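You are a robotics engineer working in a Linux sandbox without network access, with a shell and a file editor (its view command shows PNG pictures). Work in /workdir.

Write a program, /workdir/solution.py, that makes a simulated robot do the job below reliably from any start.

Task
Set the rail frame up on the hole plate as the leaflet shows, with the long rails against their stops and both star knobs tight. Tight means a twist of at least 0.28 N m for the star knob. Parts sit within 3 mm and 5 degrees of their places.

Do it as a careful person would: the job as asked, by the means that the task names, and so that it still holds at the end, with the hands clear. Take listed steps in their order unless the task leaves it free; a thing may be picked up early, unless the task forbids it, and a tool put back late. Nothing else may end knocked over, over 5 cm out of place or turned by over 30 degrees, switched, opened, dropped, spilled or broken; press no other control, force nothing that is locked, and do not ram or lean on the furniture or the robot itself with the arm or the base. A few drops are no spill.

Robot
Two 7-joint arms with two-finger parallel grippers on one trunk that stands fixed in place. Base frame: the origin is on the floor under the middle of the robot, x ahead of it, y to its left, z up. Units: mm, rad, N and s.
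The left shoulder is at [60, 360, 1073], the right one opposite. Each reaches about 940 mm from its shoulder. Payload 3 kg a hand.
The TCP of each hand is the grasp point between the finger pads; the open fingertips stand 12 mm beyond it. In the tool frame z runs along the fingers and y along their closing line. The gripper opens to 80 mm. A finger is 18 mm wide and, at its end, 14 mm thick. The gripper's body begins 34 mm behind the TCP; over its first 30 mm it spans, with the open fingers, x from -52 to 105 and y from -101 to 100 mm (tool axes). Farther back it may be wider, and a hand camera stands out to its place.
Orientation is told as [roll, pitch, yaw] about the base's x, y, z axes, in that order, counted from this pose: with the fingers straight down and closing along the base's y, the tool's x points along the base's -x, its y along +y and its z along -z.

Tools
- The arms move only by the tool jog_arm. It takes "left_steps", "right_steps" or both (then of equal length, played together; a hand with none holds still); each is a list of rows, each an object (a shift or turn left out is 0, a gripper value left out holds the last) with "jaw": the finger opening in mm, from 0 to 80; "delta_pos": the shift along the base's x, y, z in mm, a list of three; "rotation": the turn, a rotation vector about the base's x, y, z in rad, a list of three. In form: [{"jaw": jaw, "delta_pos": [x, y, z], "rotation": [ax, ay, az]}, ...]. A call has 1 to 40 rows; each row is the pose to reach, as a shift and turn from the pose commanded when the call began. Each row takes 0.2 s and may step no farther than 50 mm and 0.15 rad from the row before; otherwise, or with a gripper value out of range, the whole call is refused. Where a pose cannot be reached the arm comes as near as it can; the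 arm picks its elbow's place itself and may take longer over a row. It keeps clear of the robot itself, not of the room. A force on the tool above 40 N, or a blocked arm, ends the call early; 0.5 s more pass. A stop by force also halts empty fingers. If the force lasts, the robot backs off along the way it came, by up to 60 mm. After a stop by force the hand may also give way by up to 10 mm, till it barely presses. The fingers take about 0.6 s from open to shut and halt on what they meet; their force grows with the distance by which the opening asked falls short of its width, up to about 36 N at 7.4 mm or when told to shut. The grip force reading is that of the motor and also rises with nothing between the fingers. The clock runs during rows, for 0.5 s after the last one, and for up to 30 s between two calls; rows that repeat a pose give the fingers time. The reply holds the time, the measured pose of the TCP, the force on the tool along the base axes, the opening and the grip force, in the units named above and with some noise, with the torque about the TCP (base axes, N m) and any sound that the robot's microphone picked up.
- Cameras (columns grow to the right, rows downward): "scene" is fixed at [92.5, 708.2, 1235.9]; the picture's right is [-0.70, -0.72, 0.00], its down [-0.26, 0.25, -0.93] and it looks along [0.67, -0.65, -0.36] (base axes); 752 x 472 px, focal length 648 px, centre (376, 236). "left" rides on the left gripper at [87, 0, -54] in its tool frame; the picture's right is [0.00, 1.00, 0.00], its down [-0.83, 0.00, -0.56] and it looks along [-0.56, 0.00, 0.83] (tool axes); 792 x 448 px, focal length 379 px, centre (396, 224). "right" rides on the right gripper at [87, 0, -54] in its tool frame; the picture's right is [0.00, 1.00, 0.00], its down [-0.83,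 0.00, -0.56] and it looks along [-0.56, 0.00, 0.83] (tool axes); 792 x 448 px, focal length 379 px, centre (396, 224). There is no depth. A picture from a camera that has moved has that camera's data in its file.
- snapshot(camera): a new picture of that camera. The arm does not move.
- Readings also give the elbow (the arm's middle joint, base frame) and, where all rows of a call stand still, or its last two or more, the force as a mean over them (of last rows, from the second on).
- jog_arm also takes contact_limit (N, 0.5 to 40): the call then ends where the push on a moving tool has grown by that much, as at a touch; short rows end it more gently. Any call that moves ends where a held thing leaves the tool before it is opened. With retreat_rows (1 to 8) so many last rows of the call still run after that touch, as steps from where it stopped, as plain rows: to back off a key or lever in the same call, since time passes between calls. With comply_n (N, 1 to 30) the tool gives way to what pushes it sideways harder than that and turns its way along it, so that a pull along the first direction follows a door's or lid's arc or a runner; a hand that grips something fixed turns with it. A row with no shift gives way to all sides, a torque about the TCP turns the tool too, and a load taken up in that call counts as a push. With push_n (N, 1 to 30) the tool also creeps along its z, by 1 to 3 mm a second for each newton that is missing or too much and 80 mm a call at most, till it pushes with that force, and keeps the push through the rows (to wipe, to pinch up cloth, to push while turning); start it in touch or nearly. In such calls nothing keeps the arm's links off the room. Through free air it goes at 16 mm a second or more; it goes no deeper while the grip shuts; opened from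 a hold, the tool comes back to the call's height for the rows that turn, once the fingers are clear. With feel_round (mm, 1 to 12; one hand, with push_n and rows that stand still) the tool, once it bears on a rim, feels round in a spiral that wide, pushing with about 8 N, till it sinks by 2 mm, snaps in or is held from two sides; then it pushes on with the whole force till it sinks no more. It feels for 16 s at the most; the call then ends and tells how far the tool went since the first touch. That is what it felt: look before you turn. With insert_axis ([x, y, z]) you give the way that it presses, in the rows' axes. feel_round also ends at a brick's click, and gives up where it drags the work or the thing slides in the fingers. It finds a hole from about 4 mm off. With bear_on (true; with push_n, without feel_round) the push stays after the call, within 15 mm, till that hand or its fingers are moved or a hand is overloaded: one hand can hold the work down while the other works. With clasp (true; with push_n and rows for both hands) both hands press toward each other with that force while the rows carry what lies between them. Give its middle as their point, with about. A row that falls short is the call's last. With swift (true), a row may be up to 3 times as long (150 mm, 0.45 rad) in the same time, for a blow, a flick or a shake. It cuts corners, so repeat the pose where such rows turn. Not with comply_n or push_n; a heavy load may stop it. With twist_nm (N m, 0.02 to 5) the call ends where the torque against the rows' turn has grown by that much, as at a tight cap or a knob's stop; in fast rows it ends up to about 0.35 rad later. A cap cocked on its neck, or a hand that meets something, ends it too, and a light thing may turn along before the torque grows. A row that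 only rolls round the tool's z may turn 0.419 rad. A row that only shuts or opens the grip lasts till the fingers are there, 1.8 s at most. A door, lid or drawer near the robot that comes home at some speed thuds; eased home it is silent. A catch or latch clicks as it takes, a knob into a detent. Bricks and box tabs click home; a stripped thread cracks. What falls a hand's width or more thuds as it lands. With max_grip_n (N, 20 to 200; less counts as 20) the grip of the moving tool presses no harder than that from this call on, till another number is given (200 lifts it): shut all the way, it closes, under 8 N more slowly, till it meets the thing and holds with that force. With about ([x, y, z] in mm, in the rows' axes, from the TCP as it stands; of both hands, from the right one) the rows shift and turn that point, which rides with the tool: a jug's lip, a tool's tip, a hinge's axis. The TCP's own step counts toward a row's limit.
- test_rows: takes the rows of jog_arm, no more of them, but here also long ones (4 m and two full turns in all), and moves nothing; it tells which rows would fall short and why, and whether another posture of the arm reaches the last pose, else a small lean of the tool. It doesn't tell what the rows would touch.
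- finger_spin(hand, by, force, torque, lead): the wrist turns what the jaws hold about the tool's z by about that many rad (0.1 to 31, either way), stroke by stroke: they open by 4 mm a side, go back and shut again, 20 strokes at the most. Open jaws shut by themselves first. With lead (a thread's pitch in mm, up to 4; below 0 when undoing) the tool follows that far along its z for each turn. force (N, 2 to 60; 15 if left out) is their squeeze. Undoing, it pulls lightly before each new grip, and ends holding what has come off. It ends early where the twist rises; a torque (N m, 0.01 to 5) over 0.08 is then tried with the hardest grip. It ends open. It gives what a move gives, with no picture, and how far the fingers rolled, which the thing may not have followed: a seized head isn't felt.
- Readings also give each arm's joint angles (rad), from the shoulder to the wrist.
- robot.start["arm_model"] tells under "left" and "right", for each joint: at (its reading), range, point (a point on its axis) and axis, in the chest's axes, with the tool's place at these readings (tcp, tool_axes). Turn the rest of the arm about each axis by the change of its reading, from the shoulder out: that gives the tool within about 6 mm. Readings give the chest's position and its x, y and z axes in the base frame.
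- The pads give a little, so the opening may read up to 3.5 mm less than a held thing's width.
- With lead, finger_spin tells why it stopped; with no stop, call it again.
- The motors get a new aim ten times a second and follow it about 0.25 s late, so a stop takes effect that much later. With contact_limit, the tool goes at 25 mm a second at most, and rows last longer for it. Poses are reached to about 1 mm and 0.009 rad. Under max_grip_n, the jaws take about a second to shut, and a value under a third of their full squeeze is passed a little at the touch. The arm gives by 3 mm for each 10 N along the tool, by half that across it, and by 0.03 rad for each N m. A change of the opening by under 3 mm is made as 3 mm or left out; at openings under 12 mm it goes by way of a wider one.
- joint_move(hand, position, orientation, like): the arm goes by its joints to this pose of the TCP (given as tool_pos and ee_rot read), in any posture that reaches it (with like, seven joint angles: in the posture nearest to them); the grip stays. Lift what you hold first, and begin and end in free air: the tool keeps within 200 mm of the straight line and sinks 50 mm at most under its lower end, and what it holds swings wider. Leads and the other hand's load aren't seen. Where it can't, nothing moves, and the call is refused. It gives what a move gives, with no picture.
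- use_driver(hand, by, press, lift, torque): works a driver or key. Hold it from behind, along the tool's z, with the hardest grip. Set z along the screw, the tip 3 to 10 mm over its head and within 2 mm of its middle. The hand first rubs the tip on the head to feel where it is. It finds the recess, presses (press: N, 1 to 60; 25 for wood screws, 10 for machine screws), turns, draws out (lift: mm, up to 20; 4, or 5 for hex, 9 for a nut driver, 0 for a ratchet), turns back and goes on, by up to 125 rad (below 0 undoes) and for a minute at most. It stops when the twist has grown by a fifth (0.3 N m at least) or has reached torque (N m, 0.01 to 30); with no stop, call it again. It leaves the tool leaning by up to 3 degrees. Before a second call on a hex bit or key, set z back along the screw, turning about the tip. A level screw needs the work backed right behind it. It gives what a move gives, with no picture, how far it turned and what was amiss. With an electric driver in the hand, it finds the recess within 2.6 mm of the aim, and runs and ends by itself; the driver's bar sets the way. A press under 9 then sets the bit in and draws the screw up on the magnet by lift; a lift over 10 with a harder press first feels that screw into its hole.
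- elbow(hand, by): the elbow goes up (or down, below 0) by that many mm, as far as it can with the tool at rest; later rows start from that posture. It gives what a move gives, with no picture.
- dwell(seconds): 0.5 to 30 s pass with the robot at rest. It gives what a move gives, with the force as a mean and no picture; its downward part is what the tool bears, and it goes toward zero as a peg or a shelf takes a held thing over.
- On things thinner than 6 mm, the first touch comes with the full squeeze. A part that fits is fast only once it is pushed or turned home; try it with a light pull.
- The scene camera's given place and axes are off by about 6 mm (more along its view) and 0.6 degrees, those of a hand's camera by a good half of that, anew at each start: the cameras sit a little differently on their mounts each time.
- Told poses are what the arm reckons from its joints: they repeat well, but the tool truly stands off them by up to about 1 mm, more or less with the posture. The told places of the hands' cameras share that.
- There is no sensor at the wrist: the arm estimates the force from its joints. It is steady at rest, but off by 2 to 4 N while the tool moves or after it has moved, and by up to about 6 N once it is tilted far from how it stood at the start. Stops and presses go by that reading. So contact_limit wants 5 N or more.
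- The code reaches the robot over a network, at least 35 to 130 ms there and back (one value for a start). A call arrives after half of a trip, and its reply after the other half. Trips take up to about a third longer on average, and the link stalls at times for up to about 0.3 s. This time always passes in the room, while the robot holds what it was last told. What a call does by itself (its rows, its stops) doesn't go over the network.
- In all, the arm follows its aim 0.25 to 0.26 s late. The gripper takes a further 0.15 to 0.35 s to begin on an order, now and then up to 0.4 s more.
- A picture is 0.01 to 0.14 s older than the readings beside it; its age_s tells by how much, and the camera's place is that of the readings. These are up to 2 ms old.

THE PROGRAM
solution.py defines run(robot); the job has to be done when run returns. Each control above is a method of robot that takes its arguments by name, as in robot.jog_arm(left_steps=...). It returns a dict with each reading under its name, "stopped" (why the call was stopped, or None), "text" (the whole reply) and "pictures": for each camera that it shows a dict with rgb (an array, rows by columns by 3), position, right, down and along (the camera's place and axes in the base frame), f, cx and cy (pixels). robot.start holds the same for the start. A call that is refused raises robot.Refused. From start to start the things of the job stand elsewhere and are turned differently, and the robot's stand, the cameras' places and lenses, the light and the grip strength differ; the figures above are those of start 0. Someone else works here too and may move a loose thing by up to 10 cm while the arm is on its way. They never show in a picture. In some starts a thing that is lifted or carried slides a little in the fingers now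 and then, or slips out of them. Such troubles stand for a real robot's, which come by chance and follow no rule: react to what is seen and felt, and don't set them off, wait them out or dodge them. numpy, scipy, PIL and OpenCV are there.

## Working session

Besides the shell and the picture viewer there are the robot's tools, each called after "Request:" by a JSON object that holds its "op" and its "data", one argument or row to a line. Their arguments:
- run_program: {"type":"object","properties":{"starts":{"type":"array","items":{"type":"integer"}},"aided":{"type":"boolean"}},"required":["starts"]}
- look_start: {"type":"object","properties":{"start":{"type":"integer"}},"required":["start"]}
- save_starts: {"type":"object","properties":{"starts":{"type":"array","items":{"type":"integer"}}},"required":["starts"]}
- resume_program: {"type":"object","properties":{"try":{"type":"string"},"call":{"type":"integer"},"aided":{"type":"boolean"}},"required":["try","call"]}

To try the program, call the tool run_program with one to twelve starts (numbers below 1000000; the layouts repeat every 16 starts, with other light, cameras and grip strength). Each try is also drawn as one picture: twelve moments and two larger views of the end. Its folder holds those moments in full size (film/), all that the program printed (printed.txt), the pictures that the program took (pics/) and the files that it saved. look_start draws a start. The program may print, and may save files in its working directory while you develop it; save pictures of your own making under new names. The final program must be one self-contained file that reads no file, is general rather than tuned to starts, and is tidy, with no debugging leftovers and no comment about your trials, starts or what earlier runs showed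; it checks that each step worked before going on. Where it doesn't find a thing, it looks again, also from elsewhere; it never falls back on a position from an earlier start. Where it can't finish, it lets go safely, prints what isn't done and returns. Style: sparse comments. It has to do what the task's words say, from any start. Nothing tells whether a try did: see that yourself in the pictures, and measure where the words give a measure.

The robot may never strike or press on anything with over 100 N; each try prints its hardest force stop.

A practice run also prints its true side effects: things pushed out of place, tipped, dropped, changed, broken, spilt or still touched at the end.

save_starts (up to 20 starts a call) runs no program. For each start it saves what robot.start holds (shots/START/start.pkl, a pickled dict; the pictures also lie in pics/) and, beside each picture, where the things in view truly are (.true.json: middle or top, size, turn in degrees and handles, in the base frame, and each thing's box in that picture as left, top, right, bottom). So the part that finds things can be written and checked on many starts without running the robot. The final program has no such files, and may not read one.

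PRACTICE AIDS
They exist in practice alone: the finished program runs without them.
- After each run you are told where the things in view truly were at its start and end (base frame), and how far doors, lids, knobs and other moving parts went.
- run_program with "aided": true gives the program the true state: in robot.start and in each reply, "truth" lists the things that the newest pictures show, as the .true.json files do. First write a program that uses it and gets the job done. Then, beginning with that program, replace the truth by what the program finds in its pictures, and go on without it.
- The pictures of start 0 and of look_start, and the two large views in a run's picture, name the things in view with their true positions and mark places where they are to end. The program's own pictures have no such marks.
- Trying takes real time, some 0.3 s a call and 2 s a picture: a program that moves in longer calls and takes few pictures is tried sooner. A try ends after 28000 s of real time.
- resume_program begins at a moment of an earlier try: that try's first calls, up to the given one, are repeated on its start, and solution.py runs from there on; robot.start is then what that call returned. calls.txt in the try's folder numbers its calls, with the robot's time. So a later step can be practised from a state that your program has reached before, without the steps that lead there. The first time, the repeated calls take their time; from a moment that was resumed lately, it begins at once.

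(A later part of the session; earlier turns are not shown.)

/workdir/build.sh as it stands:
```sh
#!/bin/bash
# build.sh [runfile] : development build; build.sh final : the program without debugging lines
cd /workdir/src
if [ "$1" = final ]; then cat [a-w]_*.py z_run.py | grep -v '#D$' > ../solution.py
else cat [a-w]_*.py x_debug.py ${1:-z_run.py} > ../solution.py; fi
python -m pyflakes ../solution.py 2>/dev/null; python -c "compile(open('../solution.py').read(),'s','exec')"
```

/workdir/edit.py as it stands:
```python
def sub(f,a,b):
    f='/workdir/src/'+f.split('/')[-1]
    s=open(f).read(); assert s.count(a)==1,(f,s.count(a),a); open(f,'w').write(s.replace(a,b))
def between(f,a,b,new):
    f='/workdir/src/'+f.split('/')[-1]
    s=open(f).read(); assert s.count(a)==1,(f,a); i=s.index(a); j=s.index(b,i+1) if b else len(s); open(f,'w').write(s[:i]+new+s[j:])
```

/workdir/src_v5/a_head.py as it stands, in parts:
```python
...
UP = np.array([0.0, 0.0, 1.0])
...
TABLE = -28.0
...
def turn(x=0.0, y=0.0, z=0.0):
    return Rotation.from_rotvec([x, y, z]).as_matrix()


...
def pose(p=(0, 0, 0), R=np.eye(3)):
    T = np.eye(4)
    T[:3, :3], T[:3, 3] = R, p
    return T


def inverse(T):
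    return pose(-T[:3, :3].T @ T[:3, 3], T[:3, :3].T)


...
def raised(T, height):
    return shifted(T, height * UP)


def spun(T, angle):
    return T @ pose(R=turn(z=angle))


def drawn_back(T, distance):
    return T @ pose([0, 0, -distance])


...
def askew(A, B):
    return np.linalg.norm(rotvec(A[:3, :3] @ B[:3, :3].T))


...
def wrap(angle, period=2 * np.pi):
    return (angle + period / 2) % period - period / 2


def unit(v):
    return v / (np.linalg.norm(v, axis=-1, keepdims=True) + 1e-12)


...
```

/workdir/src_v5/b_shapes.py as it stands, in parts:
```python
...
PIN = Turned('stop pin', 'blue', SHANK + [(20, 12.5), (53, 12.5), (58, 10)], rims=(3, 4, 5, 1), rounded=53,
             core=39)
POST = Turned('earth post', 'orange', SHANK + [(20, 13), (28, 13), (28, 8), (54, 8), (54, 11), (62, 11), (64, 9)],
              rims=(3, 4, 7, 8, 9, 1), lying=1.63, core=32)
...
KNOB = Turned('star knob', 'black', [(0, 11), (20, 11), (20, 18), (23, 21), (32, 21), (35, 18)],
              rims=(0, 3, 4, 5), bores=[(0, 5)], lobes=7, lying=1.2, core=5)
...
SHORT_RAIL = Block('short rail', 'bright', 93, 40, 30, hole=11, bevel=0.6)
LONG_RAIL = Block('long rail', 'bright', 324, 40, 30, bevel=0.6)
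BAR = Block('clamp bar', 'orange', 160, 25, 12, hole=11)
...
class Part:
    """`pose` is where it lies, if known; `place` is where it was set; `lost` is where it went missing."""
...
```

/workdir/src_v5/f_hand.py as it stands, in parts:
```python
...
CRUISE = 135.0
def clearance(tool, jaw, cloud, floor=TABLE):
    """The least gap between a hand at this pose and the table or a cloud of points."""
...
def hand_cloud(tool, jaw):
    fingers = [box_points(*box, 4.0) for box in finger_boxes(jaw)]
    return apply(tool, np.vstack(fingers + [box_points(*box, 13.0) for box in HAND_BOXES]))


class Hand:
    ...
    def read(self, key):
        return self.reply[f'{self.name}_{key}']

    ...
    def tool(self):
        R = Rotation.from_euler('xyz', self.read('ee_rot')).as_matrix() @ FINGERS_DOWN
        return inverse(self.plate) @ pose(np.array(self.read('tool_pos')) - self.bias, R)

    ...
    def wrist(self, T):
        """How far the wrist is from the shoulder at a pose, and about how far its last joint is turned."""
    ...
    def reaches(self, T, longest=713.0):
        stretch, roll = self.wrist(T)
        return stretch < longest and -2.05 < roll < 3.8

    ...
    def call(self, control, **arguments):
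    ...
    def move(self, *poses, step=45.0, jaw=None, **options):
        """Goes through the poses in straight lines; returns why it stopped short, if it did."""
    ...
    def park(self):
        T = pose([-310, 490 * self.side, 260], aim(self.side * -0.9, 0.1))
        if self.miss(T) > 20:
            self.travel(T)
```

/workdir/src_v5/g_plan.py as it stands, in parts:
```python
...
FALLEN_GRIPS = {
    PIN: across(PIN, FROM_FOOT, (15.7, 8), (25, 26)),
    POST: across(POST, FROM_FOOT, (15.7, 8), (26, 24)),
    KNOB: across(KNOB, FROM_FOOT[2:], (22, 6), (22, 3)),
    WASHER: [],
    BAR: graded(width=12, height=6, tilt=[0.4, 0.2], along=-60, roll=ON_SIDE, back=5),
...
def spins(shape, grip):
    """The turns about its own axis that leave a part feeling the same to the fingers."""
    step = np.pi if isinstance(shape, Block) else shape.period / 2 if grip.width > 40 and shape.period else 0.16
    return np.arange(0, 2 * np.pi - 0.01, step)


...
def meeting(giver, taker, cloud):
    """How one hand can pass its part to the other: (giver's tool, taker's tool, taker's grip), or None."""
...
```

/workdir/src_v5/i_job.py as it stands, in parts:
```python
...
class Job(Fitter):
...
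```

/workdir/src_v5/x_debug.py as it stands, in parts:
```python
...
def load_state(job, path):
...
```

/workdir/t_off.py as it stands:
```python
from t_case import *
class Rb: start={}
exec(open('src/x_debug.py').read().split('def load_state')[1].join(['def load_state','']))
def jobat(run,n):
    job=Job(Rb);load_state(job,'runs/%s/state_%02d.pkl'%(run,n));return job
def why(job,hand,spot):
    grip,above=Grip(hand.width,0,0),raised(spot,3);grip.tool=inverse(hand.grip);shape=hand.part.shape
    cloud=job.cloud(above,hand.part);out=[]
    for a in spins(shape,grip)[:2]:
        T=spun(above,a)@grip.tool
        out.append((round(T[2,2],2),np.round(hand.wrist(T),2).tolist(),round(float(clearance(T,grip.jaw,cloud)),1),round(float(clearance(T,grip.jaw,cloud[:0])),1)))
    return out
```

```bash
cd /workdir && cat > src/y_k.py <<'E'


def run(robot):
    job = Job(robot)
    load_state(job, '/workdir/runs/024_start247/state_07.pkl')
    hand = job.left
    def show(tag=''):
        print(tag, 'joints', hand.read('joint angles'), hand.read('elbow'), hand.tool[:3, 3], hand.tool[:3, 2], np.round(hand.wrist(hand.tool), 2))
    def jm(position, orientation, **k):
        try:
            hand.call('joint_move', hand='left', position=position, orientation=orientation, **k)
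            show('ok %s %s %s' % (position, orientation, bool(k)))
            return True
        except robot.Refused as e:
            print('refused', position, orientation, bool(k), e)
    like = [-0.01, -0.159, 0.01, 2.306, 0.002, 0.995, -0.002]
    here = hand.tool
    print(hand.move(raised(here, max(0, CRUISE - here[2, 3])), pose([-230, here[1, 3], 260], here[:3, :3])))
    show()
    # the way it came: back out, turning the roll first
    print(hand.move(spun(hand.tool, 1.2)), np.round(hand.wrist(hand.tool), 2)); show('spun')
    print(hand.move(spun(hand.tool, -2.4)), np.round(hand.wrist(hand.tool), 2)); show('spun back')
    print(hand.move(spun(hand.tool, 1.2)), np.round(hand.wrist(hand.tool), 2)); show('as before')
    jm(hand.read('tool_pos'), hand.read('ee_rot'), like=like)
    jm([546.6, 359.9, 1051.0], [0, 0, 0], like=like)
    try:
        hand.park()
    except Setback as e:
        print(e)
    show('parked')
E
./build.sh y_k.py; cat t_hand.py | head -40
```

```text
from t_shape import *
ims=[]
S=np.array([620,0,940.])
def view(pic,T,ex,ey,o,w,h):
    c=dict(pic.raw,position=pic.eye,right=pic.camera[:3,0],down=pic.camera[:3,1],along=pic.camera[:3,2])
    return geo.plane(c,apply(T,o),T[:3,:3]@ex,T[:3,:3]@ey,w,h,0.25,10,0.8)
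T=pose(S,aim(np.pi,0))
ims.append(view(P(88,80),T,[1,0,0],[0,0,-1],[0,0,-34],110,70))
T=pose(S,turn(z=-1.2)@aim(np.pi,0))
ims.append(view(P(93,80),T,[0,1,0],[0,0,-1],[0,0,-34],110,70))
T=pose(S,aim(0.28,0.42))
ims.append(view(P(20,80),T,[1,0,0],[0,0,-1],[0,0,-34],110,70))
T=pose(S,turn(z=-1.2)@aim(0.28,0.42))
ims.append(view(P(25,80),T,[0,1,0],[0,0,-1],[0,0,-34],110,70))
grid(ims,2,'tmp/s.png')
```

Request:
{"op": "resume_program", "data": {
  "try": "024_start247",
  "call": 317,
  "aided": true
}}

```text
start 247: the program ran to its end; ended at 625 s after 9 calls; force stops 0; side effects: fx short0 is still touched; picture: runs/026_start247/film.png
truly, at the start (base frame, mm): stop pin middle [672.0, 284.0, 775.0], turned -77.0 degrees; stop pin middle [683.0, 236.0, 775.0], turned -77.0 degrees; stop pin middle [721.0, 296.0, 775.0], turned -77.0 degrees; stop pin middle [732.0, 247.0, 775.0], turned -77.0 degrees; stop pin middle [769.0, 307.0, 775.0], turned -77.0 degrees; stop pin middle [781.0, 258.0, 775.0], turned -77.0 degrees; earth post middle [829.0, 270.0, 778.0], turned -77.0 degrees; long frame rail middle [584.0, 215.0, 755.0], turned -92.0 degrees; short frame rail middle [717.0, -285.0, 755.0], turned -6.0 degrees; clamp bar middle [878.0, -371.0, 756.0], turned -4.0 degrees; thrust washer middle [744.0, -361.0, 754.0], turned -94.0 degrees; long frame rail middle [579.0, -175.0, 755.0], turned -91.0 degrees; short frame rail middle [836.0, -267.0, 755.0], turned 25.0 degrees; clamp bar middle [874.0, -425.0, 756.0], turned -4.0 degrees; thrust washer middle [740.0, -416.0, 754.0], turned -94.0 degrees; star knob middle [704.0, 403.0, 757.0], turned -92.0 degrees
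truly, at the end (base frame, mm): stop pin middle [793.0, 218.0, 752.0], turned -107.0 degrees; stop pin middle [680.0, -145.0, 777.0], turned -97.0 degrees; stop pin middle [680.0, 104.0, 777.0], turned -88.0 degrees; stop pin middle [830.0, 155.0, 777.0], turned -86.0 degrees; stop pin middle [730.0, 155.0, 777.0], turned -79.0 degrees; stop pin middle [880.0, -146.0, 777.0], turned -114.0 degrees; earth post middle [780.0, -196.0, 780.0], turned -119.0 degrees; long frame rail middle [584.0, 215.0, 755.0], turned -92.0 degrees; short frame rail middle [475.0, 465.0, 1010.0], turned 128.0 degrees; clamp bar middle [878.0, -371.0, 756.0], turned -4.0 degrees; thrust washer middle [744.0, -361.0, 754.0], turned -94.0 degrees; long frame rail middle [579.0, -175.0, 755.0], turned -91.0 degrees; short frame rail middle [836.0, -267.0, 755.0], turned 25.0 degrees; clamp bar middle [874.0, -425.0, 756.0], turned -4.0 degrees; thrust washer middle [740.0, -416.0, 754.0], turned -94.0 degrees; star knob middle [704.0, 403.0, 757.0], turned -92.0 degrees
None
 joints [-0.419, 0.459, 0.894, 1.953, -2.332, -0.291, -0.585] [256.1, 377.2, 1332.9] [-230.07   20.88  260.36] [ 0.38 -0.67 -0.64] [402.12   2.91]
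None [402.    -2.17]
spun joints [0.037, 0.098, 0.651, 2.239, 1.611, 0.248, 0.935] [153.8, 306.1, 1381.0] [-230.27   20.28  260.06] [ 0.38 -0.67 -0.64] [402.    -2.17]
None [401.56   1.72]
spun back joints [-0.752, 0.565, 1.215, 2.307, -1.108, -0.098, -0.752] [254.0, 436.0, 1324.9] [-230.47   20.88  260.86] [ 0.38 -0.67 -0.64] [401.56   1.72]
None [402.38   2.92]
as before joints [-0.843, 0.81, 1.349, 2.241, -1.522, 0.12, -1.691] [281.1, 487.0, 1278.0] [-230.17   20.08  260.36] [ 0.38 -0.67 -0.64] [402.38   2.92]
ok [550.0, 0.4, 1027.7] [0.758, 0.502, -3.103] True joints [-0.897, 1.077, 1.471, 2.243, -1.655, 0.36, -1.712] [300.0, 529.2, 1216.0] [-230.07   19.88  260.56] [ 0.37 -0.67 -0.64] [402.98   2.92]
ok [546.6, 359.9, 1051.0] [0, 0, 0] True joints [-0.061, -0.161, 0.059, 2.309, 0.009, 0.991, -0.007] [91.1, 357.0, 1398.1] [-233.69  379.08  283.96] [ 0.  0. -1.] [438.4  -0. ]
parked joints [-0.337, -0.333, 0.044, 2.559, 0.141, 0.885, 1.857] [37.0, 347.9, 1399.0] [-310.13  490.55  259.36] [ 0.06 -0.08 -0.99] [364.75  -1.96]
```

```bash
cd /workdir && cat t_meet.py t_case.py | head -60; cat dev.py | head -40; grep -h '^meeting' runs/02[0-4]*/log.txt | sed 's/np.float64//g' | awk '{$1=$1};1' | cut -c1-220 | wc -l
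```

```text
from t_mc import *
job,part,_=staged(4,6)
cloud=job.cloud(pose([-70,0,TABLE]),part)
for shape in (BAR,SHORT_RAIL,LONG_RAIL):
    print(shape.name,len(FALLEN_GRIPS[shape]));rows={}
    for g in FALLEN_GRIPS[shape]:
        res=''
        for giver,taker in ((job.left,job.right),(job.right,job.left)):
            giver.part,giver.grip,giver.width=Part(shape),inverse(g.tool),g.width
            m=meeting(giver,taker,cloud)
            res+='-' if m is None else 'abc'[int(np.digitize(m[0][2,3],[115,150]))]
        z=g.tool[:3,2];tilt=np.arctan2(g.tool[2,0]*-1,-z[2]) if isinstance(shape,Turned) else 0
        key=(g.width,round(float((g.tool[:3,3]-z*(g.tool[0,3]/z[0] if isinstance(shape,Turned) else 0))[2 if isinstance(shape,Turned) else 0])))
        rows.setdefault(key,[]).append((round(float(tilt),2),res))
    for k,v in rows.items(): print('  ',k,' '.join('%s:%s'%x for x in sorted(v)))
from dev import *
def block(run,step):
    L=open('runs/'+run+'/log.txt').read().split('\n')
    a=[i for i,l in enumerate(L) if l.startswith('STEP '+step)][0]
    b=([i for i,l in enumerate(L) if l.startswith('STEP') and i>a]+[len(L)])[0]
    return L[a:b]
def crop(f,at=None,w=330,h=240,show=True):
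    p,shape,T=loadpic(f)
    im=draw(p,[(shape,T)] if show else [],1.5)
    u=(p.project(apply(T,shape.height/2*UP) if at is None else np.array(at,float))*1.5).astype(int)
    x=int(np.clip(u[0]-w//2,0,im.shape[1]-w));y=int(np.clip(u[1]-h//2,0,im.shape[0]-h))
    return im[y:y+h,x:x+w].copy()
if __name__=='__main__':
  ims=[]
  for run,step,at in [('208','earth',(86,218,-4)),('210','earth',None),('212','earth',None),('214','earth',None),('215','earth',None),('218','earth',None),('223','earth',(73,222,-5)),('221','earth',None),('214','left short',(-60,-351,0)),('219','left short',None),('208','left star',None),('209','left star',(48,135,17)),('210','left star',(-26,372,0)),('219','right star',(-109,232,-11)),('221','right star',(154,247,-11)),('214','left washer',None),('208','right washer',None),('214','right washer',None),('217','far long',None),('219','near long',None)]:
    run='019_start'+run;B=block(run,step)
    fs=[l.strip() for l in B if l.strip().endswith(('examine_earth','examine_short','examine_star','examine_washer','examine_long'))]
    fs=['runs/%s/%s.pkl'%(run,f) for f in fs]
    if at is None: f=fs[1]
    else:
        def d(f):
            p,s,T=loadpic(f);return np.linalg.norm(p.project(np.array(at,float))-p.centre)
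        f=min(fs[:24],key=d)
    im=crop(f,at);cv2.putText(im,run[-3:]+' '+step,(3,14),0,0.5,(255,255,0),1);ims.append(im)
  grid(ims,5,'tmp/s.png')
import glob,json,sys,time,re
import numpy as np, cv2
from PIL import Image
import geo
for _f in sorted(glob.glob('/workdir/src/[a-w]_*.py')): exec(compile(open(_f).read(),_f,'exec'))
np.set_printoptions(precision=2,suppress=True,linewidth=160)
def cals(run):
    out={}
    for l in open(run+'/printed.txt'):
        m=re.match(r'CAL (\w+) (\[.*?\]) (\[.*?\]) (\S+) (\S+)',l)
        if m: out[m[1]]=(np.array(eval(m[2])),pose(eval(m[3]),turn(z=float(m[4]))))
    return out
def draw(pic,items,scale=2,gam=0.7):
    im=(255*(pic.raw['rgb']/255)**gam).astype(np.uint8)
    im=cv2.resize(im,None,fx=scale,fy=scale,interpolation=cv2.INTER_CUBIC)
    for shape,T,*rest in items:
        p,n,s,_=seen_edges(pic,shape,T)
        for u in (pic.project(p)+0.5)*scale-0.5:
            cv2.circle(im,(int(round(u[0]*16)),int(round(u[1]*16))),12,(255,0,255),-1,cv2.LINE_AA,4)
        if rest:
            u=pic.project(apply(T,[0,0,shape.height]))*scale
            cv2.putText(im,rest[0],(int(u[0])-20,int(u[1])),0,0.5,(255,255,0),1,cv2.LINE_AA)
    return im
def grid(ims,cols,out):
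    h=max(i.shape[0] for i in ims);w=max(i.shape[1] for i in ims)
    M=np.zeros((h*((len(ims)+cols-1)//cols),w*cols,3),np.uint8)
    for k,i in enumerate(ims): M[k//cols*h:k//cols*h+i.shape[0],k%cols*w:k%cols*w+i.shape[1]]=i
    Image.fromarray(M).save(out)
import pickle
SHAPES={s.name:s for s in (PIN,POST,WASHER,KNOB,SHORT_RAIL,LONG_RAIL,BAR)}
def note(*a): pass
def overlay(*a): pass
def loadpic(f):
    d=pickle.load(open(f,'rb'));p=Picture(d['raw'],d['jaw']);p.camera=d['camera'];p.eye=p.camera[:3,3];p.tool=d['tool']
    return p,SHAPES[d['shape']],d['T']
29
```

```bash
cd /workdir && cat > t_ik.py <<'E'
from t_off import *
def exact(hand,T):
    """nominal elbow-up: stretch, roll, bend"""
    z=T[:3,2]; out=T[:3,3]-207*z-hand.shoulder; fore=out
    for _ in range(6):
        radial=unit(fore-(fore@z)*z)
        w=out-88*radial; d=min(np.linalg.norm(w),719); u=unit(w)
        a=(327**2-393**2+d*d)/(2*d); h=np.sqrt(max(327**2-a*a,0))
        fore=w-a*u-h*unit(UP-(UP@u)*u)
    roll=hand.side*np.arctan2(radial@T[:3,1],-radial@T[:3,0])
    return np.linalg.norm(w),0.85+wrap(roll-0.85),np.arccos(unit(fore)@z)
if __name__=='__main__':
    job=jobat('023_start332',0)
    for p in job.parts: p.pose=None
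    cloud=job.cloud(pose([-70,0,TABLE]),Part(PIN))
    for shape in (PIN,POST,KNOB,BAR,SHORT_RAIL,LONG_RAIL):
        print(shape.name,len(FALLEN_GRIPS[shape]))
        for g in FALLEN_GRIPS[shape][::1 if isinstance(shape,Block) else 5]:
            for giver,taker in ((job.left,job.right),(job.right,job.left)):
                giver.part,giver.grip,giver.width=Part(shape),inverse(g.tool),g.width
                m=meeting(giver,taker,cloud)
                if m is None: print('   none');continue
                print('  ',giver.name[0],np.round(giver.wrist(m[0]),2),np.round(exact(giver,m[0]),2),'|',np.round(taker.wrist(m[1]),2),np.round(exact(taker,m[1]),2))
E
python t_ik.py
```

```text
stop pin 46
   l [591.36   1.46] [597.94   1.85   0.65] | [552.04   1.2 ] [560.59   1.63   0.7 ]
   r [576.11   1.45] [583.55   1.86   0.67] | [568.37   1.35] [575.85   1.76   0.68]
   l [588.22   1.56] [596.55   1.99   0.68] | [551.09   1.29] [561.52   1.77   0.74]
   r [573.66   1.52] [582.8    1.97   0.7 ] | [567.28   1.43] [576.63   1.89   0.71]
   l [588.26  -1.22] [599.15  -0.72   0.77] | [546.27   0.96] [559.72   1.5    0.85]
   r [574.22  -1.27] [585.71  -0.76   0.79] | [560.05   1.07] [572.58   1.6    0.79]
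   l [590.72   1.67] [602.08   2.18   0.85] | [566.31   1.82] [578.81   2.34   0.95]
   r [581.04   1.52] [593.08   2.04   0.98] | [584.     2.18] [595.66   2.69   1.  ]
   l [597.8    0.04] [608.43   0.52   1.15] | [569.45   1.37] [581.92   1.88   1.26]
   r [584.94  -0.12] [596.47   0.37   1.18] | [576.95   1.38] [589.08   1.89   1.19]
   l [574.57  -1.03] [586.9   -0.49   0.78] | [533.28  -0.39] [548.14   0.19   0.85]
   r [684.43  -1.6 ] [686.29  -1.4    1.59] | [529.01   2.83] [603.71  -1.39   0.21]
   l [568.41   1.74] [589.26   2.56   0.43] | [610.03   0.88] [616.78   1.25   1.26]
   r [552.21   1.7 ] [573.57   2.51   0.46] | [618.99   1.01] [625.18   1.36   1.2 ]
   l [599.51   1.38] [610.09   1.87   0.84] | [570.51   2.29] [582.42   2.8    0.96]
   r [552.51   1.74] [573.82   2.55   0.52] | [630.62   1.39] [636.41   1.73   1.27]
   l [642.86  -0.65] [648.64  -0.31   1.32] | [507.25   1.04] [529.54   1.84   0.76]
   r [632.38  -0.57] [638.86  -0.21   1.37] | [521.38   0.96] [542.91   1.77   0.72]
   l [599.3    0.04] [609.89   0.52   1.13] | [569.45   1.37] [581.92   1.88   1.26]
   r [585.74  -0.12] [597.29   0.38   1.16] | [576.95   1.38] [589.08   1.89   1.19]
earth post 46
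   l [593.05   1.45] [598.36   1.8    0.64] | [546.67   1.15] [554.17   1.55   0.68]
   r [577.71   1.41] [583.78   1.78   0.65] | [564.9    1.32] [571.21   1.69   0.67]
   l [588.22   1.56] [596.55   1.99   0.68] | [546.38   1.3 ] [556.99   1.78   0.75]
   r [573.66   1.52] [582.8    1.97   0.7 ] | [562.79   1.44] [572.33   1.9    0.72]
   l [588.26  -1.22] [599.15  -0.72   0.77] | [540.43   0.96] [554.21   1.51   0.86]
   r [574.22  -1.27] [585.71  -0.76   0.79] | [554.19   1.08] [567.07   1.61   0.8 ]
   l [593.11   1.59] [604.48   2.1    0.93] | [570.24   2.08] [582.52   2.59   1.04]
   r [579.9    1.67] [592.02   2.19   0.97] | [577.7    1.98] [589.78   2.49   0.99]
   l [596.13  -0.23] [606.99   0.26   1.11] | [564.81   1.43] [577.63   1.94   1.24]
   r [583.4   -0.38] [595.11   0.12   1.15] | [572.56   1.46] [585.04   1.97   1.17]
   l [575.46  -1.03] [587.7   -0.49   0.78] | [528.42  -0.39] [543.6    0.19   0.85]
   r [561.69  -1.  ] [574.87  -0.45   0.84] | [542.58  -0.52] [557.37   0.06   0.83]
   l [595.2    1.51] [604.85   1.98   0.73] | [554.7   1.7] [566.49   2.2    0.83]
   r [578.9   1.6] [589.65   2.09   0.76] | [563.71   1.55] [575.24   2.06   0.79]
   l [592.57   1.76] [603.69   2.27   0.81] | [553.87   1.55] [567.01   2.09   0.93]
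   r [579.25   1.7 ] [591.11   2.22   0.85] | [567.23   1.66] [579.69   2.19   0.88]
   l [596.59  -0.6 ] [607.81  -0.09   1.  ] | [554.6   1. ] [568.39   1.54   1.14]
   r [631.3   -0.73] [637.73  -0.36   1.34] | [514.21   1.11] [537.14   1.94   0.69]
   l [597.54  -0.23] [608.36   0.26   1.1 ] | [564.81   1.43] [577.63   1.94   1.24]
   r [584.32  -0.38] [596.04   0.12   1.13] | [572.56   1.46] [585.04   1.97   1.17]
star knob 40
   l [588.51   1.74] [597.66   2.2    0.7 ] | [554.49   0.92] [565.72   1.42   0.75]
   r [573.53   1.78] [583.64   2.26   0.73] | [567.89   0.87] [578.4    1.36   0.71]
   l [589.29   1.73] [600.87   2.25   0.89] | [566.7    0.65] [579.47   1.18   0.96]
   r [576.27   1.76] [588.57   2.29   0.93] | [578.31   0.62] [590.53   1.14   0.92]
   l [594.05  -1.04] [605.38  -0.53   0.98] | [567.25   0.48] [580.22   1.01   1.06]
   r [581.5   -1.02] [593.56  -0.5    1.03] | [578.14   0.46] [590.59   0.98   1.01]
   l [649.22  -0.68] [654.45  -0.35   1.35] | [522.8    1.04] [543.92   1.82   0.74]
   r [639.28  -0.66] [645.13  -0.31   1.39] | [537.88   1.01] [558.44   1.8    0.69]
   l [588.51   1.74] [597.66   2.2    0.7 ] | [554.49   0.92] [565.72   1.42   0.75]
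   r [573.69   1.79] [583.79   2.27   0.73] | [567.89   0.87] [578.4    1.36   0.71]
   l [588.92   1.74] [600.52   2.25   0.89] | [566.7    0.65] [579.47   1.18   0.96]
   r [576.06   1.77] [588.36   2.29   0.93] | [578.31   0.62] [590.53   1.14   0.92]
   l [589.93  -1.17] [601.35  -0.65   0.85] | [562.86   1.24] [575.89   1.78   0.92]
   r [576.59  -1.13] [588.76  -0.61   0.9 ] | [574.66   1.21] [587.15   1.74   0.88]
   l [650.22  -0.68] [655.37  -0.35   1.36] | [522.8    1.04] [543.92   1.82   0.74]
   r [640.45  -0.65] [646.2   -0.31   1.4 ] | [537.88   1.01] [558.44   1.8    0.69]
clamp bar 4
   l [623.82  -0.34] [630.56   0.05   0.86] | [573.97   3.56] [585.02  -2.22   0.8 ]
   r [490.45   3.11] [521.68  -2.2    0.39] | [623.8   -0.14] [629.35   0.2    1.11]
   l [508.57   3.03] [540.41  -2.24   0.34] | [612.15  -0.1 ] [618.24   0.25   1.14]
   r [612.33  -0.3 ] [619.76   0.1    0.89] | [587.6    3.52] [597.87  -2.28   0.77]
   l [683.32  -0.09] [685.18   0.1    1.24] | [537.65   2.97] [555.65   3.66   0.44]
   r [497.32   3.09] [528.72  -2.21   0.36] | [623.8    0.05] [629.18   0.38   1.09]
   l [515.83   3.01] [547.95  -2.25   0.32] | [611.82   0.08] [617.76   0.43   1.11]
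   r [671.88  -0.06] [674.31   0.16   1.26] | [554.02   2.9 ] [570.72   3.58   0.41]
short rail 4
   l [609.58  -0.32] [617.51   0.1    0.83] | [560.73   3.62] [572.65  -2.15   0.81]
   r [504.88   3.17] [532.62  -2.21   0.41] | [628.71  -0.17] [633.98   0.16   1.15]
   l [522.65   3.1 ] [550.32  -2.26   0.37] | [617.95  -0.13] [623.71   0.21   1.18]
   r [709.69   0.12] [710.19   0.23   1.68] | [523.9    2.62] [610.01  -1.5    0.25]
   l [613.81  -0.36] [621.2    0.05   0.81] | [560.46   3.46] [572.1    3.97   0.8 ]
   r [508.     3.15] [535.55  -2.22   0.39] | [627.36  -0.03] [632.56   0.29   1.13]
   l [526.     3.08] [553.43  -2.28   0.35] | [616.37   0.  ] [622.07   0.34   1.16]
   r [708.39   0.1 ] [708.94   0.21   1.65] | [524.96   2.45] [610.19  -1.76   0.26]
long rail 4
   l [629.94   0.07] [634.77   0.39   0.82] | [543.62   0.37] [555.78   0.89   0.71]
   r [491.32   2.3 ] [589.02  -1.33   0.21] | [670.59   0.08] [672.85   0.29   1.47]
   l [512.63   2.19] [611.84  -1.31   0.24] | [660.15   0.11] [662.81   0.34   1.49]
   r [616.46   0.11] [622.08   0.46   0.84] | [557.79   0.32] [569.17   0.83   0.68]
   l [641.39  -0.23] [646.23   0.1    0.85] | [567.71   3.34] [578.31   3.83   0.78]
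   r [489.45   2.93] [523.19   3.96   0.34] | [619.35   0.04] [624.84   0.37   1.1 ]
   l [508.8    2.86] [543.89   3.93   0.3 ] | [607.9    0.07] [613.89   0.42   1.12]
   r [628.98  -0.19] [634.58   0.16   0.88] | [581.13   3.3 ] [590.97   3.77   0.75]
```

```bash
cd /workdir && cp -r src src_v6 && python - <<'E'
from edit import *
between('g_plan.py','def meeting(','# ---------------------------------------------------------------- knowing','''def at_ease(hand, tool, cloud):
    """Whether a hand can hold a pose in free air. Leaning sideways uses up some of its last joint's turn."""
    return hand.reaches(tool) and hand.wrist(tool)[1] + 1.4 * abs(tool[1, 2]) < 3.4 and clearance(tool, 60, cloud) > 15


def meeting(giver, taker, grips, cloud):
    """How one hand can pass its part to the other in one of these grips: (giver's tool, taker's tool, grip) or None."""
    shape, held = giver.part.shape, inverse(giver.grip)
    body = hand_cloud(held, giver.width + 11)
    stances = [pose([-70, 0, z], turn(z=yaw) @ turn(y=-0.2) @ turn(x=bank)) for z in (95, 125, 175)
               for yaw in (0, 0.35, -0.35, 0.7, -0.7) for bank in (0, 0.4, -0.4, 0.7, -0.7)]
    best, least = None, np.inf
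    for grip in grips:
        for angle in spins(shape, grip)[::1 if shape.period else 2]:
            tool = spun(np.eye(4), angle) @ grip.tool
            gap = min(clearance(drawn_back(tool, way), grip.jaw, body, floor=-np.inf) for way in (0, 20))
            cost = grip.cost + 0.3 * max(0, 6 - gap) ** 2 - 3 * held[:3, 2] @ tool[:3, 2]
            if gap < 1 or cost > least:
                continue
            down, aside = unit(held[:3, 2] + tool[:3, 2]), giver.side * unit(tool[:3, 2] - held[:3, 2])
            between = pose(R=np.array([np.cross(down, aside), aside, -down]))
            for stance in stances:
                tools = {giver: stance @ between @ held, taker: stance @ between @ tool}
                twist = sum((hand.wrist(T)[1] - 0.85) ** 2 for hand, T in tools.items())
                total = cost + 1.5 * askew(stance, np.eye(4)) + stance[2, 3] / 50 + 0.3 * twist
                if total < least and all(at_ease(hand, T, cloud) for hand, T in tools.items()):
                    best, least = (*tools.values(), grip), total
    return best


''')
E
sed -i 's/m=meeting(giver,taker,cloud)/t0=time.time();m=meeting(giver,taker,[q for q in GRIPS[shape] if q.square],cloud);t0=time.time()-t0/; s/np.round(exact(taker,m\[1\]),2))/np.round(exact(taker,m[1]),2),m[0][:3,2],m[1][:3,2],round(m[0][2,3]),round(t0,1))/' t_ik.py; python t_ik.py; sed -n '/^def between/,/^$/p' edit.py
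```

```text
stop pin 46
def between(f,a,b,new):
    f='/workdir/src/'+f.split('/')[-1]
    s=open(f).read(); assert s.count(a)==1,(f,a); i=s.index(a); j=s.index(b,i+1) if b else len(s); open(f,'w').write(s[:i]+new+s[j:])Traceback (most recent call last):
  File "<stdin>", line 2, in <module>
  File "/workdir/edit.py", line 6, in between
    s=open(f).read(); assert s.count(a)==1,(f,a); i=s.index(a); j=s.index(b,i+1) if b else len(s); open(f,'w').write(s[:i]+new+s[j:])
                                                                  ~~~~~~~^^^^^^^
ValueError: substring not found
Traceback (most recent call last):
  File "/workdir/t_ik.py", line 21, in <module>
    t0=time.time();m=meeting(giver,taker,[q for q in GRIPS[shape] if q.square],cloud);t0=time.time()-t0
                     ~~~~~~~^^^^^^^^^^^^^^^^^^^^^^^^^^^^^^^^^^^^^^^^^^^^^^^^^^^^^^^^^
TypeError: meeting() takes 3 positional arguments but 4 were given
```

```bash
cd /workdir && python - <<'E'
from edit import *
between('g_plan.py','def meeting(',None,'''def at_ease(hand, tool, cloud):
    """Whether a hand can hold a pose in free air. Leaning sideways uses up some of its last joint's turn."""
    return hand.reaches(tool) and hand.wrist(tool)[1] + 1.4 * abs(tool[1, 2]) < 3.4 and clearance(tool, 60, cloud) > 15


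def meeting(giver, taker, grips, cloud):
    """How one hand can pass its part to the other in one of these grips: (giver's tool, taker's tool, grip) or None."""
    shape, held = giver.part.shape, inverse(giver.grip)
    body = hand_cloud(held, giver.width + 11)
    stances = [(1.5 * abs(bank) + abs(yaw) + z / 50, pose([-70, 0, z], turn(z=yaw) @ turn(y=-0.2) @ turn(x=bank)))
               for bank in (0, 0.4, -0.4, 0.7, -0.7) for yaw in (0, 0.35, -0.35, 0.7, -0.7) for z in (95, 125, 175)]
    best, least = None, np.inf
    for grip in grips:
        for angle in spins(shape, grip)[::1 if shape.period else 2]:
            tool = spun(np.eye(4), angle) @ grip.tool
            gap = min(clearance(drawn_back(tool, way), grip.jaw, body, floor=-np.inf) for way in (0, 20))
            cost = grip.cost + 0.3 * max(0, 6 - gap) ** 2 - 3 * held[:3, 2] @ tool[:3, 2]
            down, aside = unit(held[:3, 2] + tool[:3, 2]), giver.side * unit(tool[:3, 2] - held[:3, 2])
            level = pose(R=np.array([np.cross(down, aside), aside, -down]))
            for effort, stance in stances:
                if gap >= 1 and cost + effort < least:
                    tools = {giver: stance @ level @ held, taker: stance @ level @ tool}
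                    total = cost + effort + 0.3 * sum((hand.wrist(T)[1] - 0.85) ** 2 for hand, T in tools.items())
                    if total < least and all(at_ease(hand, T, cloud) for hand, T in tools.items()):
                        best, least = (*tools.values(), grip), total
    return best


''')
E
python t_ik.py
```

```text
stop pin 46
   l [591.36   1.46] [597.94   1.85   0.65] | [552.04   1.2 ] [560.59   1.63   0.7 ] [ 0.16 -0.6  -0.79] [ 0.16  0.6  -0.79] 102 0.5
   r [576.11   1.45] [583.55   1.86   0.67] | [568.37   1.35] [575.85   1.76   0.68] [ 0.16  0.59 -0.79] [ 0.16 -0.59 -0.79] 102 0.5
   l [588.22   1.56] [596.55   1.99   0.68] | [551.09   1.29] [561.52   1.77   0.74] [ 0.15 -0.66 -0.74] [ 0.15  0.66 -0.74] 103 0.5
   r [573.66   1.52] [582.8    1.97   0.7 ] | [567.28   1.43] [576.63   1.89   0.71] [ 0.15  0.66 -0.74] [ 0.15 -0.66 -0.74] 103 0.5
   l [588.26  -1.22] [599.15  -0.72   0.77] | [546.27   0.96] [559.72   1.5    0.85] [ 0.12 -0.78 -0.61] [ 0.12  0.78 -0.61] 99 0.5
   r [574.22  -1.27] [585.71  -0.76   0.79] | [560.05   1.07] [572.58   1.6    0.79] [ 0.13  0.77 -0.63] [ 0.13 -0.77 -0.63] 99 0.5
   l [590.72   1.67] [602.08   2.18   0.85] | [566.31   1.82] [578.81   2.34   0.95] [ 0.11 -0.85 -0.52] [ 0.11  0.85 -0.52] 99 0.7
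   r [577.05   1.77] [589.2    2.29   0.9 ] | [575.18   1.72] [587.42   2.24   0.91] [ 0.11  0.85 -0.52] [ 0.11 -0.85 -0.52] 98 0.6
   l [597.8    0.04] [608.43   0.52   1.15] | [569.45   1.37] [581.92   1.88   1.26] [ 0.04 -0.98 -0.21] [ 0.04  0.98 -0.21] 124 0.6
   r [584.94  -0.12] [596.47   0.37   1.18] | [576.95   1.38] [589.08   1.89   1.19] [ 0.05  0.97 -0.23] [ 0.05 -0.97 -0.23] 124 0.6
   l [574.57  -1.03] [586.9   -0.49   0.78] | [533.28  -0.39] [548.14   0.19   0.85] [ 0.12 -0.8  -0.59] [ 0.12  0.8  -0.59] 114 0.5
   r [670.05  -1.73] [674.23  -1.44   1.77] | [626.2    2.78] [626.2    2.78   0.94] [-0.35  0.93  0.06] [ 0.26 -0.15 -0.95] 199 0.5
   l [568.41   1.74] [589.26   2.56   0.43] | [610.03   0.88] [616.78   1.25   1.26] [ 0.39 -0.73 -0.56] [-0.17  0.81 -0.56] 104 0.5
   r [552.21   1.7 ] [573.57   2.51   0.46] | [618.99   1.01] [625.18   1.36   1.2 ] [ 0.39  0.71 -0.59] [-0.16 -0.79 -0.59] 104 0.6
   l [568.79   1.8 ] [589.31   2.62   0.49] | [621.55   1.27] [627.87   1.63   1.33] [ 0.39 -0.77 -0.51] [-0.2   0.84 -0.51] 102 0.6
   r [552.51   1.74] [573.82   2.55   0.52] | [630.62   1.39] [636.41   1.73   1.27] [ 0.39  0.75 -0.53] [-0.19 -0.83 -0.53] 103 0.7
   l [642.86  -0.65] [648.64  -0.31   1.32] | [507.25   1.04] [529.54   1.84   0.76] [-0.24 -0.89 -0.38] [ 0.39  0.84 -0.38] 97 0.6
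   r [632.38  -0.57] [638.86  -0.21   1.37] | [521.38   0.96] [542.91   1.77   0.72] [-0.25  0.9  -0.37] [ 0.39 -0.85 -0.37] 97 0.5
   l [599.3    0.04] [609.89   0.52   1.13] | [569.45   1.37] [581.92   1.88   1.26] [ 0.04 -0.98 -0.21] [ 0.04  0.98 -0.21] 122 0.7
   r [585.74  -0.12] [597.29   0.38   1.16] | [576.95   1.38] [589.08   1.89   1.19] [ 0.05  0.97 -0.23] [ 0.05 -0.97 -0.23] 122 0.6
earth post 46
   l [593.05   1.45] [598.36   1.8    0.64] | [546.67   1.15] [554.17   1.55   0.68] [ 0.17 -0.55 -0.82] [ 0.17  0.55 -0.82] 102 0.3
   r [577.71   1.41] [583.78   1.78   0.65] | [564.9    1.32] [571.21   1.69   0.67] [ 0.17  0.54 -0.82] [ 0.17 -0.54 -0.82] 102 0.3
   l [588.22   1.56] [596.55   1.99   0.68] | [546.38   1.3 ] [556.99   1.78   0.75] [ 0.15 -0.66 -0.74] [ 0.15  0.66 -0.74] 103 0.3
   r [573.66   1.52] [582.8    1.97   0.7 ] | [562.79   1.44] [572.33   1.9    0.72] [ 0.15  0.66 -0.74] [ 0.15 -0.66 -0.74] 103 0.3
   l [588.26  -1.22] [599.15  -0.72   0.77] | [540.43   0.96] [554.21   1.51   0.86] [ 0.12 -0.78 -0.61] [ 0.12  0.78 -0.61] 99 0.3
   r [574.22  -1.27] [585.71  -0.76   0.79] | [554.19   1.08] [567.07   1.61   0.8 ] [ 0.13  0.77 -0.63] [ 0.13 -0.77 -0.63] 99 0.3
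   l [593.11   1.59] [604.48   2.1    0.93] | [570.24   2.08] [582.52   2.59   1.04] [ 0.09 -0.89 -0.45] [ 0.09  0.89 -0.45] 99 0.4
   r [579.9    1.67] [592.02   2.19   0.97] | [577.7    1.98] [589.78   2.49   0.99] [ 0.09  0.89 -0.45] [ 0.09 -0.89 -0.45] 99 0.4
   l [596.13  -0.23] [606.99   0.26   1.11] | [564.81   1.43] [577.63   1.94   1.24] [ 0.05 -0.97 -0.24] [ 0.05  0.97 -0.24] 124 0.4
   r [583.4   -0.38] [595.11   0.12   1.15] | [572.56   1.46] [585.04   1.97   1.17] [ 0.05  0.96 -0.26] [ 0.05 -0.96 -0.26] 125 0.4
   l [575.46  -1.03] [587.7   -0.49   0.78] | [528.42  -0.39] [543.6    0.19   0.85] [ 0.12 -0.8  -0.59] [ 0.12  0.8  -0.59] 113 0.3
   r [561.69  -1.  ] [574.87  -0.45   0.84] | [542.58  -0.52] [557.37   0.06   0.83] [ 0.11  0.82 -0.56] [ 0.11 -0.82 -0.56] 114 0.3
   l [595.2    1.51] [604.85   1.98   0.73] | [554.7   1.7] [566.49   2.2    0.83] [ 0.13 -0.74 -0.65] [ 0.13  0.74 -0.65] 104 0.3
   r [578.9   1.6] [589.65   2.09   0.76] | [563.71   1.55] [575.24   2.06   0.79] [ 0.13  0.74 -0.65] [ 0.13 -0.74 -0.65] 104 0.3
   l [592.57   1.76] [603.69   2.27   0.81] | [553.87   1.55] [567.01   2.09   0.93] [ 0.11 -0.83 -0.55] [ 0.11  0.83 -0.55] 103 0.4
   r [579.25   1.7 ] [591.11   2.22   0.85] | [567.23   1.66] [579.69   2.19   0.88] [ 0.11  0.82 -0.56] [ 0.11 -0.82 -0.56] 103 0.3
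   l [596.59  -0.6 ] [607.81  -0.09   1.  ] | [554.6   1. ] [568.39   1.54   1.14] [ 0.07 -0.94 -0.34] [ 0.07  0.94 -0.34] 96 0.3
   r [631.3   -0.73] [637.73  -0.36   1.34] | [514.21   1.11] [537.14   1.94   0.69] [-0.24  0.88 -0.4 ] [ 0.39 -0.83 -0.4 ] 97 0.3
   l [597.54  -0.23] [608.36   0.26   1.1 ] | [564.81   1.43] [577.63   1.94   1.24] [ 0.05 -0.97 -0.24] [ 0.05  0.97 -0.24] 123 0.4
   r [584.32  -0.38] [596.04   0.12   1.13] | [572.56   1.46] [585.04   1.97   1.17] [ 0.05  0.96 -0.26] [ 0.05 -0.96 -0.26] 123 0.4
star knob 40
   l [588.51   1.74] [597.66   2.2    0.7 ] | [554.49   0.92] [565.72   1.42   0.75] [ 0.14 -0.69 -0.71] [ 0.14  0.69 -0.71] 99 0.3
   r [573.53   1.78] [583.64   2.26   0.73] | [567.89   0.87] [578.4    1.36   0.71] [ 0.14  0.69 -0.71] [ 0.14 -0.69 -0.71] 99 0.4
   l [589.29   1.73] [600.87   2.25   0.89] | [566.7    0.65] [579.47   1.18   0.96] [ 0.1  -0.87 -0.49] [ 0.1   0.87 -0.49] 101 0.3
   r [576.27   1.76] [588.57   2.29   0.93] | [578.31   0.62] [590.53   1.14   0.92] [ 0.1   0.87 -0.49] [ 0.1  -0.87 -0.49] 101 0.4
   l [594.05  -1.04] [605.38  -0.53   0.98] | [567.25   0.48] [580.22   1.01   1.06] [ 0.08 -0.92 -0.39] [ 0.08  0.92 -0.39] 98 0.5
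   r [581.5   -1.02] [593.56  -0.5    1.03] | [578.14   0.46] [590.59   0.98   1.01] [ 0.08  0.92 -0.39] [ 0.08 -0.92 -0.39] 98 0.4
   l [649.22  -0.68] [654.45  -0.35   1.35] | [522.8    1.04] [543.92   1.82   0.74] [-0.24 -0.89 -0.38] [ 0.39  0.84 -0.38] 98 0.6
   r [639.28  -0.66] [645.13  -0.31   1.39] | [537.88   1.01] [558.44   1.8    0.69] [-0.24  0.89 -0.38] [ 0.39 -0.84 -0.38] 98 0.4
   l [588.51   1.74] [597.66   2.2    0.7 ] | [554.49   0.92] [565.72   1.42   0.75] [ 0.14 -0.69 -0.71] [ 0.14  0.69 -0.71] 98 0.4
   r [573.69   1.79] [583.79   2.27   0.73] | [567.89   0.87] [578.4    1.36   0.71] [ 0.14  0.69 -0.71] [ 0.14 -0.69 -0.71] 98 0.4
   l [588.92   1.74] [600.52   2.25   0.89] | [566.7    0.65] [579.47   1.18   0.96] [ 0.1  -0.87 -0.49] [ 0.1   0.87 -0.49] 100 0.3
   r [576.06   1.77] [588.36   2.29   0.93] | [578.31   0.62] [590.53   1.14   0.92] [ 0.1   0.87 -0.49] [ 0.1  -0.87 -0.49] 100 0.4
   l [589.93  -1.17] [601.35  -0.65   0.85] | [562.86   1.24] [575.89   1.78   0.92] [ 0.11 -0.85 -0.52] [ 0.11  0.85 -0.52] 97 0.5
   r [576.59  -1.13] [588.76  -0.61   0.9 ] | [574.66   1.21] [587.15   1.74   0.88] [ 0.11  0.85 -0.52] [ 0.11 -0.85 -0.52] 97 0.4
   l [650.22  -0.68] [655.37  -0.35   1.36] | [522.8    1.04] [543.92   1.82   0.74] [-0.24 -0.89 -0.38] [ 0.39  0.84 -0.38] 98 0.6
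   r [640.45  -0.65] [646.2   -0.31   1.4 ] | [537.88   1.01] [558.44   1.8    0.69] [-0.24  0.89 -0.38] [ 0.39 -0.84 -0.38] 98 0.5
clamp bar 4
   l [700.86   0.01] [702.3    0.18   1.53] | [563.04   2.82] [564.18   2.97   0.6 ] [-0.26 -0.91 -0.32] [ 0.32  0.34 -0.89] 186 0.2
   r [487.73   2.44] [584.38  -1.33   0.21] | [680.09   0.06] [681.97   0.25   1.52] [ 0.58  0.49 -0.65] [-0.38 -0.66 -0.65] 126 0.1
   l [508.44   2.34] [606.88  -1.31   0.24] | [669.43   0.09] [671.76   0.31   1.54] [ 0.58 -0.49 -0.65] [-0.38  0.66 -0.65] 126 0.1
   r [692.65   0.03] [694.69   0.23   1.57] | [580.75   2.76] [581.5    2.89   0.61] [-0.26  0.91 -0.32] [ 0.32 -0.34 -0.89] 186 0.2
   l [702.48  -0.01] [703.78   0.15   1.51] | [566.25   2.61] [567.06   2.74   0.62] [-0.26 -0.9  -0.34] [ 0.31  0.32 -0.9 ] 182 0.2
   r [496.63   2.42] [595.05  -1.35   0.24] | [677.41   0.25] [679.34   0.45   1.5 ] [ 0.57  0.47 -0.67] [-0.36 -0.64 -0.67] 117 0.1
   l [517.49   2.32] [617.82  -1.34   0.27] | [666.56   0.28] [668.92   0.5    1.51] [ 0.57 -0.47 -0.67] [-0.36  0.64 -0.67] 117 0.1
   r [693.57   0.01] [695.51   0.21   1.54] | [584.13   2.55] [584.65   2.66   0.64] [-0.26  0.9  -0.34] [ 0.31 -0.32 -0.9 ] 182 0.2
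short rail 4
   l [635.26   0.11] [642.24   0.49   1.37] | [589.24   3.12] [589.3    3.15   0.82] [ 0.   -1.   -0.01] [ 0.2   0.16 -0.97] 136 0.4
   r [498.79   2.53] [591.03  -1.4    0.22] | [690.72   0.02] [692.13   0.19   1.58] [ 0.59  0.5  -0.64] [-0.39 -0.66 -0.64] 137 0.3
   l [518.96   2.43] [613.31  -1.38   0.25] | [680.74   0.05] [682.59   0.25   1.6 ] [ 0.59 -0.5  -0.64] [-0.39  0.66 -0.64] 137 0.3
   r [709.69   0.12] [710.19   0.23   1.68] | [523.9    2.62] [610.01  -1.5    0.25] [-0.39  0.66 -0.64] [ 0.59 -0.5  -0.64] 152 0.3
   l [636.82   0.08] [643.72   0.46   1.34] | [591.59   2.97] [591.61   2.98   0.83] [ 0.01 -1.   -0.03] [ 0.2   0.14 -0.97] 135 0.4
   r [503.07   2.52] [596.87  -1.43   0.24] | [688.06   0.16] [689.55   0.33   1.56] [ 0.58  0.48 -0.66] [-0.38 -0.65 -0.66] 132 0.3
   l [523.34   2.42] [618.92  -1.43   0.27] | [677.88   0.19] [679.79   0.39   1.57] [ 0.58 -0.48 -0.66] [-0.38  0.65 -0.66] 132 0.3
   r [708.39   0.1 ] [708.94   0.21   1.65] | [524.96   2.45] [610.19  -1.76   0.26] [-0.38  0.65 -0.66] [ 0.58 -0.48 -0.66] 148 0.3
long rail 4
   l [629.94   0.07] [634.77   0.39   0.82] | [543.62   0.37] [555.78   0.89   0.71] [ 0.15 -0.68 -0.72] [ 0.15  0.68 -0.72] 150 0.3
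   r [491.32   2.3 ] [589.02  -1.33   0.21] | [670.59   0.08] [672.85   0.29   1.47] [ 0.58  0.47 -0.67] [-0.37 -0.65 -0.67] 107 0.3
   l [512.63   2.19] [611.84  -1.31   0.24] | [660.15   0.11] [662.81   0.34   1.49] [ 0.58 -0.47 -0.67] [-0.37  0.65 -0.67] 107 0.3
   r [616.46   0.11] [622.08   0.46   0.84] | [557.79   0.32] [569.17   0.83   0.68] [ 0.15  0.68 -0.72] [ 0.15 -0.68 -0.72] 150 0.3
   l [638.54   0.09] [643.1    0.41   0.83] | [540.57   0.18] [553.23   0.71   0.72] [ 0.14 -0.69 -0.71] [ 0.14  0.69 -0.71] 142 0.4
   r [517.18   2.54] [518.5    2.71   0.36] | [647.29   0.2 ] [652.66   0.53   1.41] [ 0.31  0.31 -0.9 ] [-0.25 -0.9  -0.35] 101 0.3
   l [538.11   2.48] [538.8    2.6    0.39] | [639.     0.22] [644.87   0.56   1.45] [ 0.31 -0.31 -0.9 ] [-0.25  0.9  -0.35] 101 0.3
   r [624.77   0.13] [630.16   0.48   0.85] | [554.72   0.13] [566.63   0.65   0.68] [ 0.14  0.69 -0.71] [ 0.14 -0.69 -0.71] 142 0.4
```

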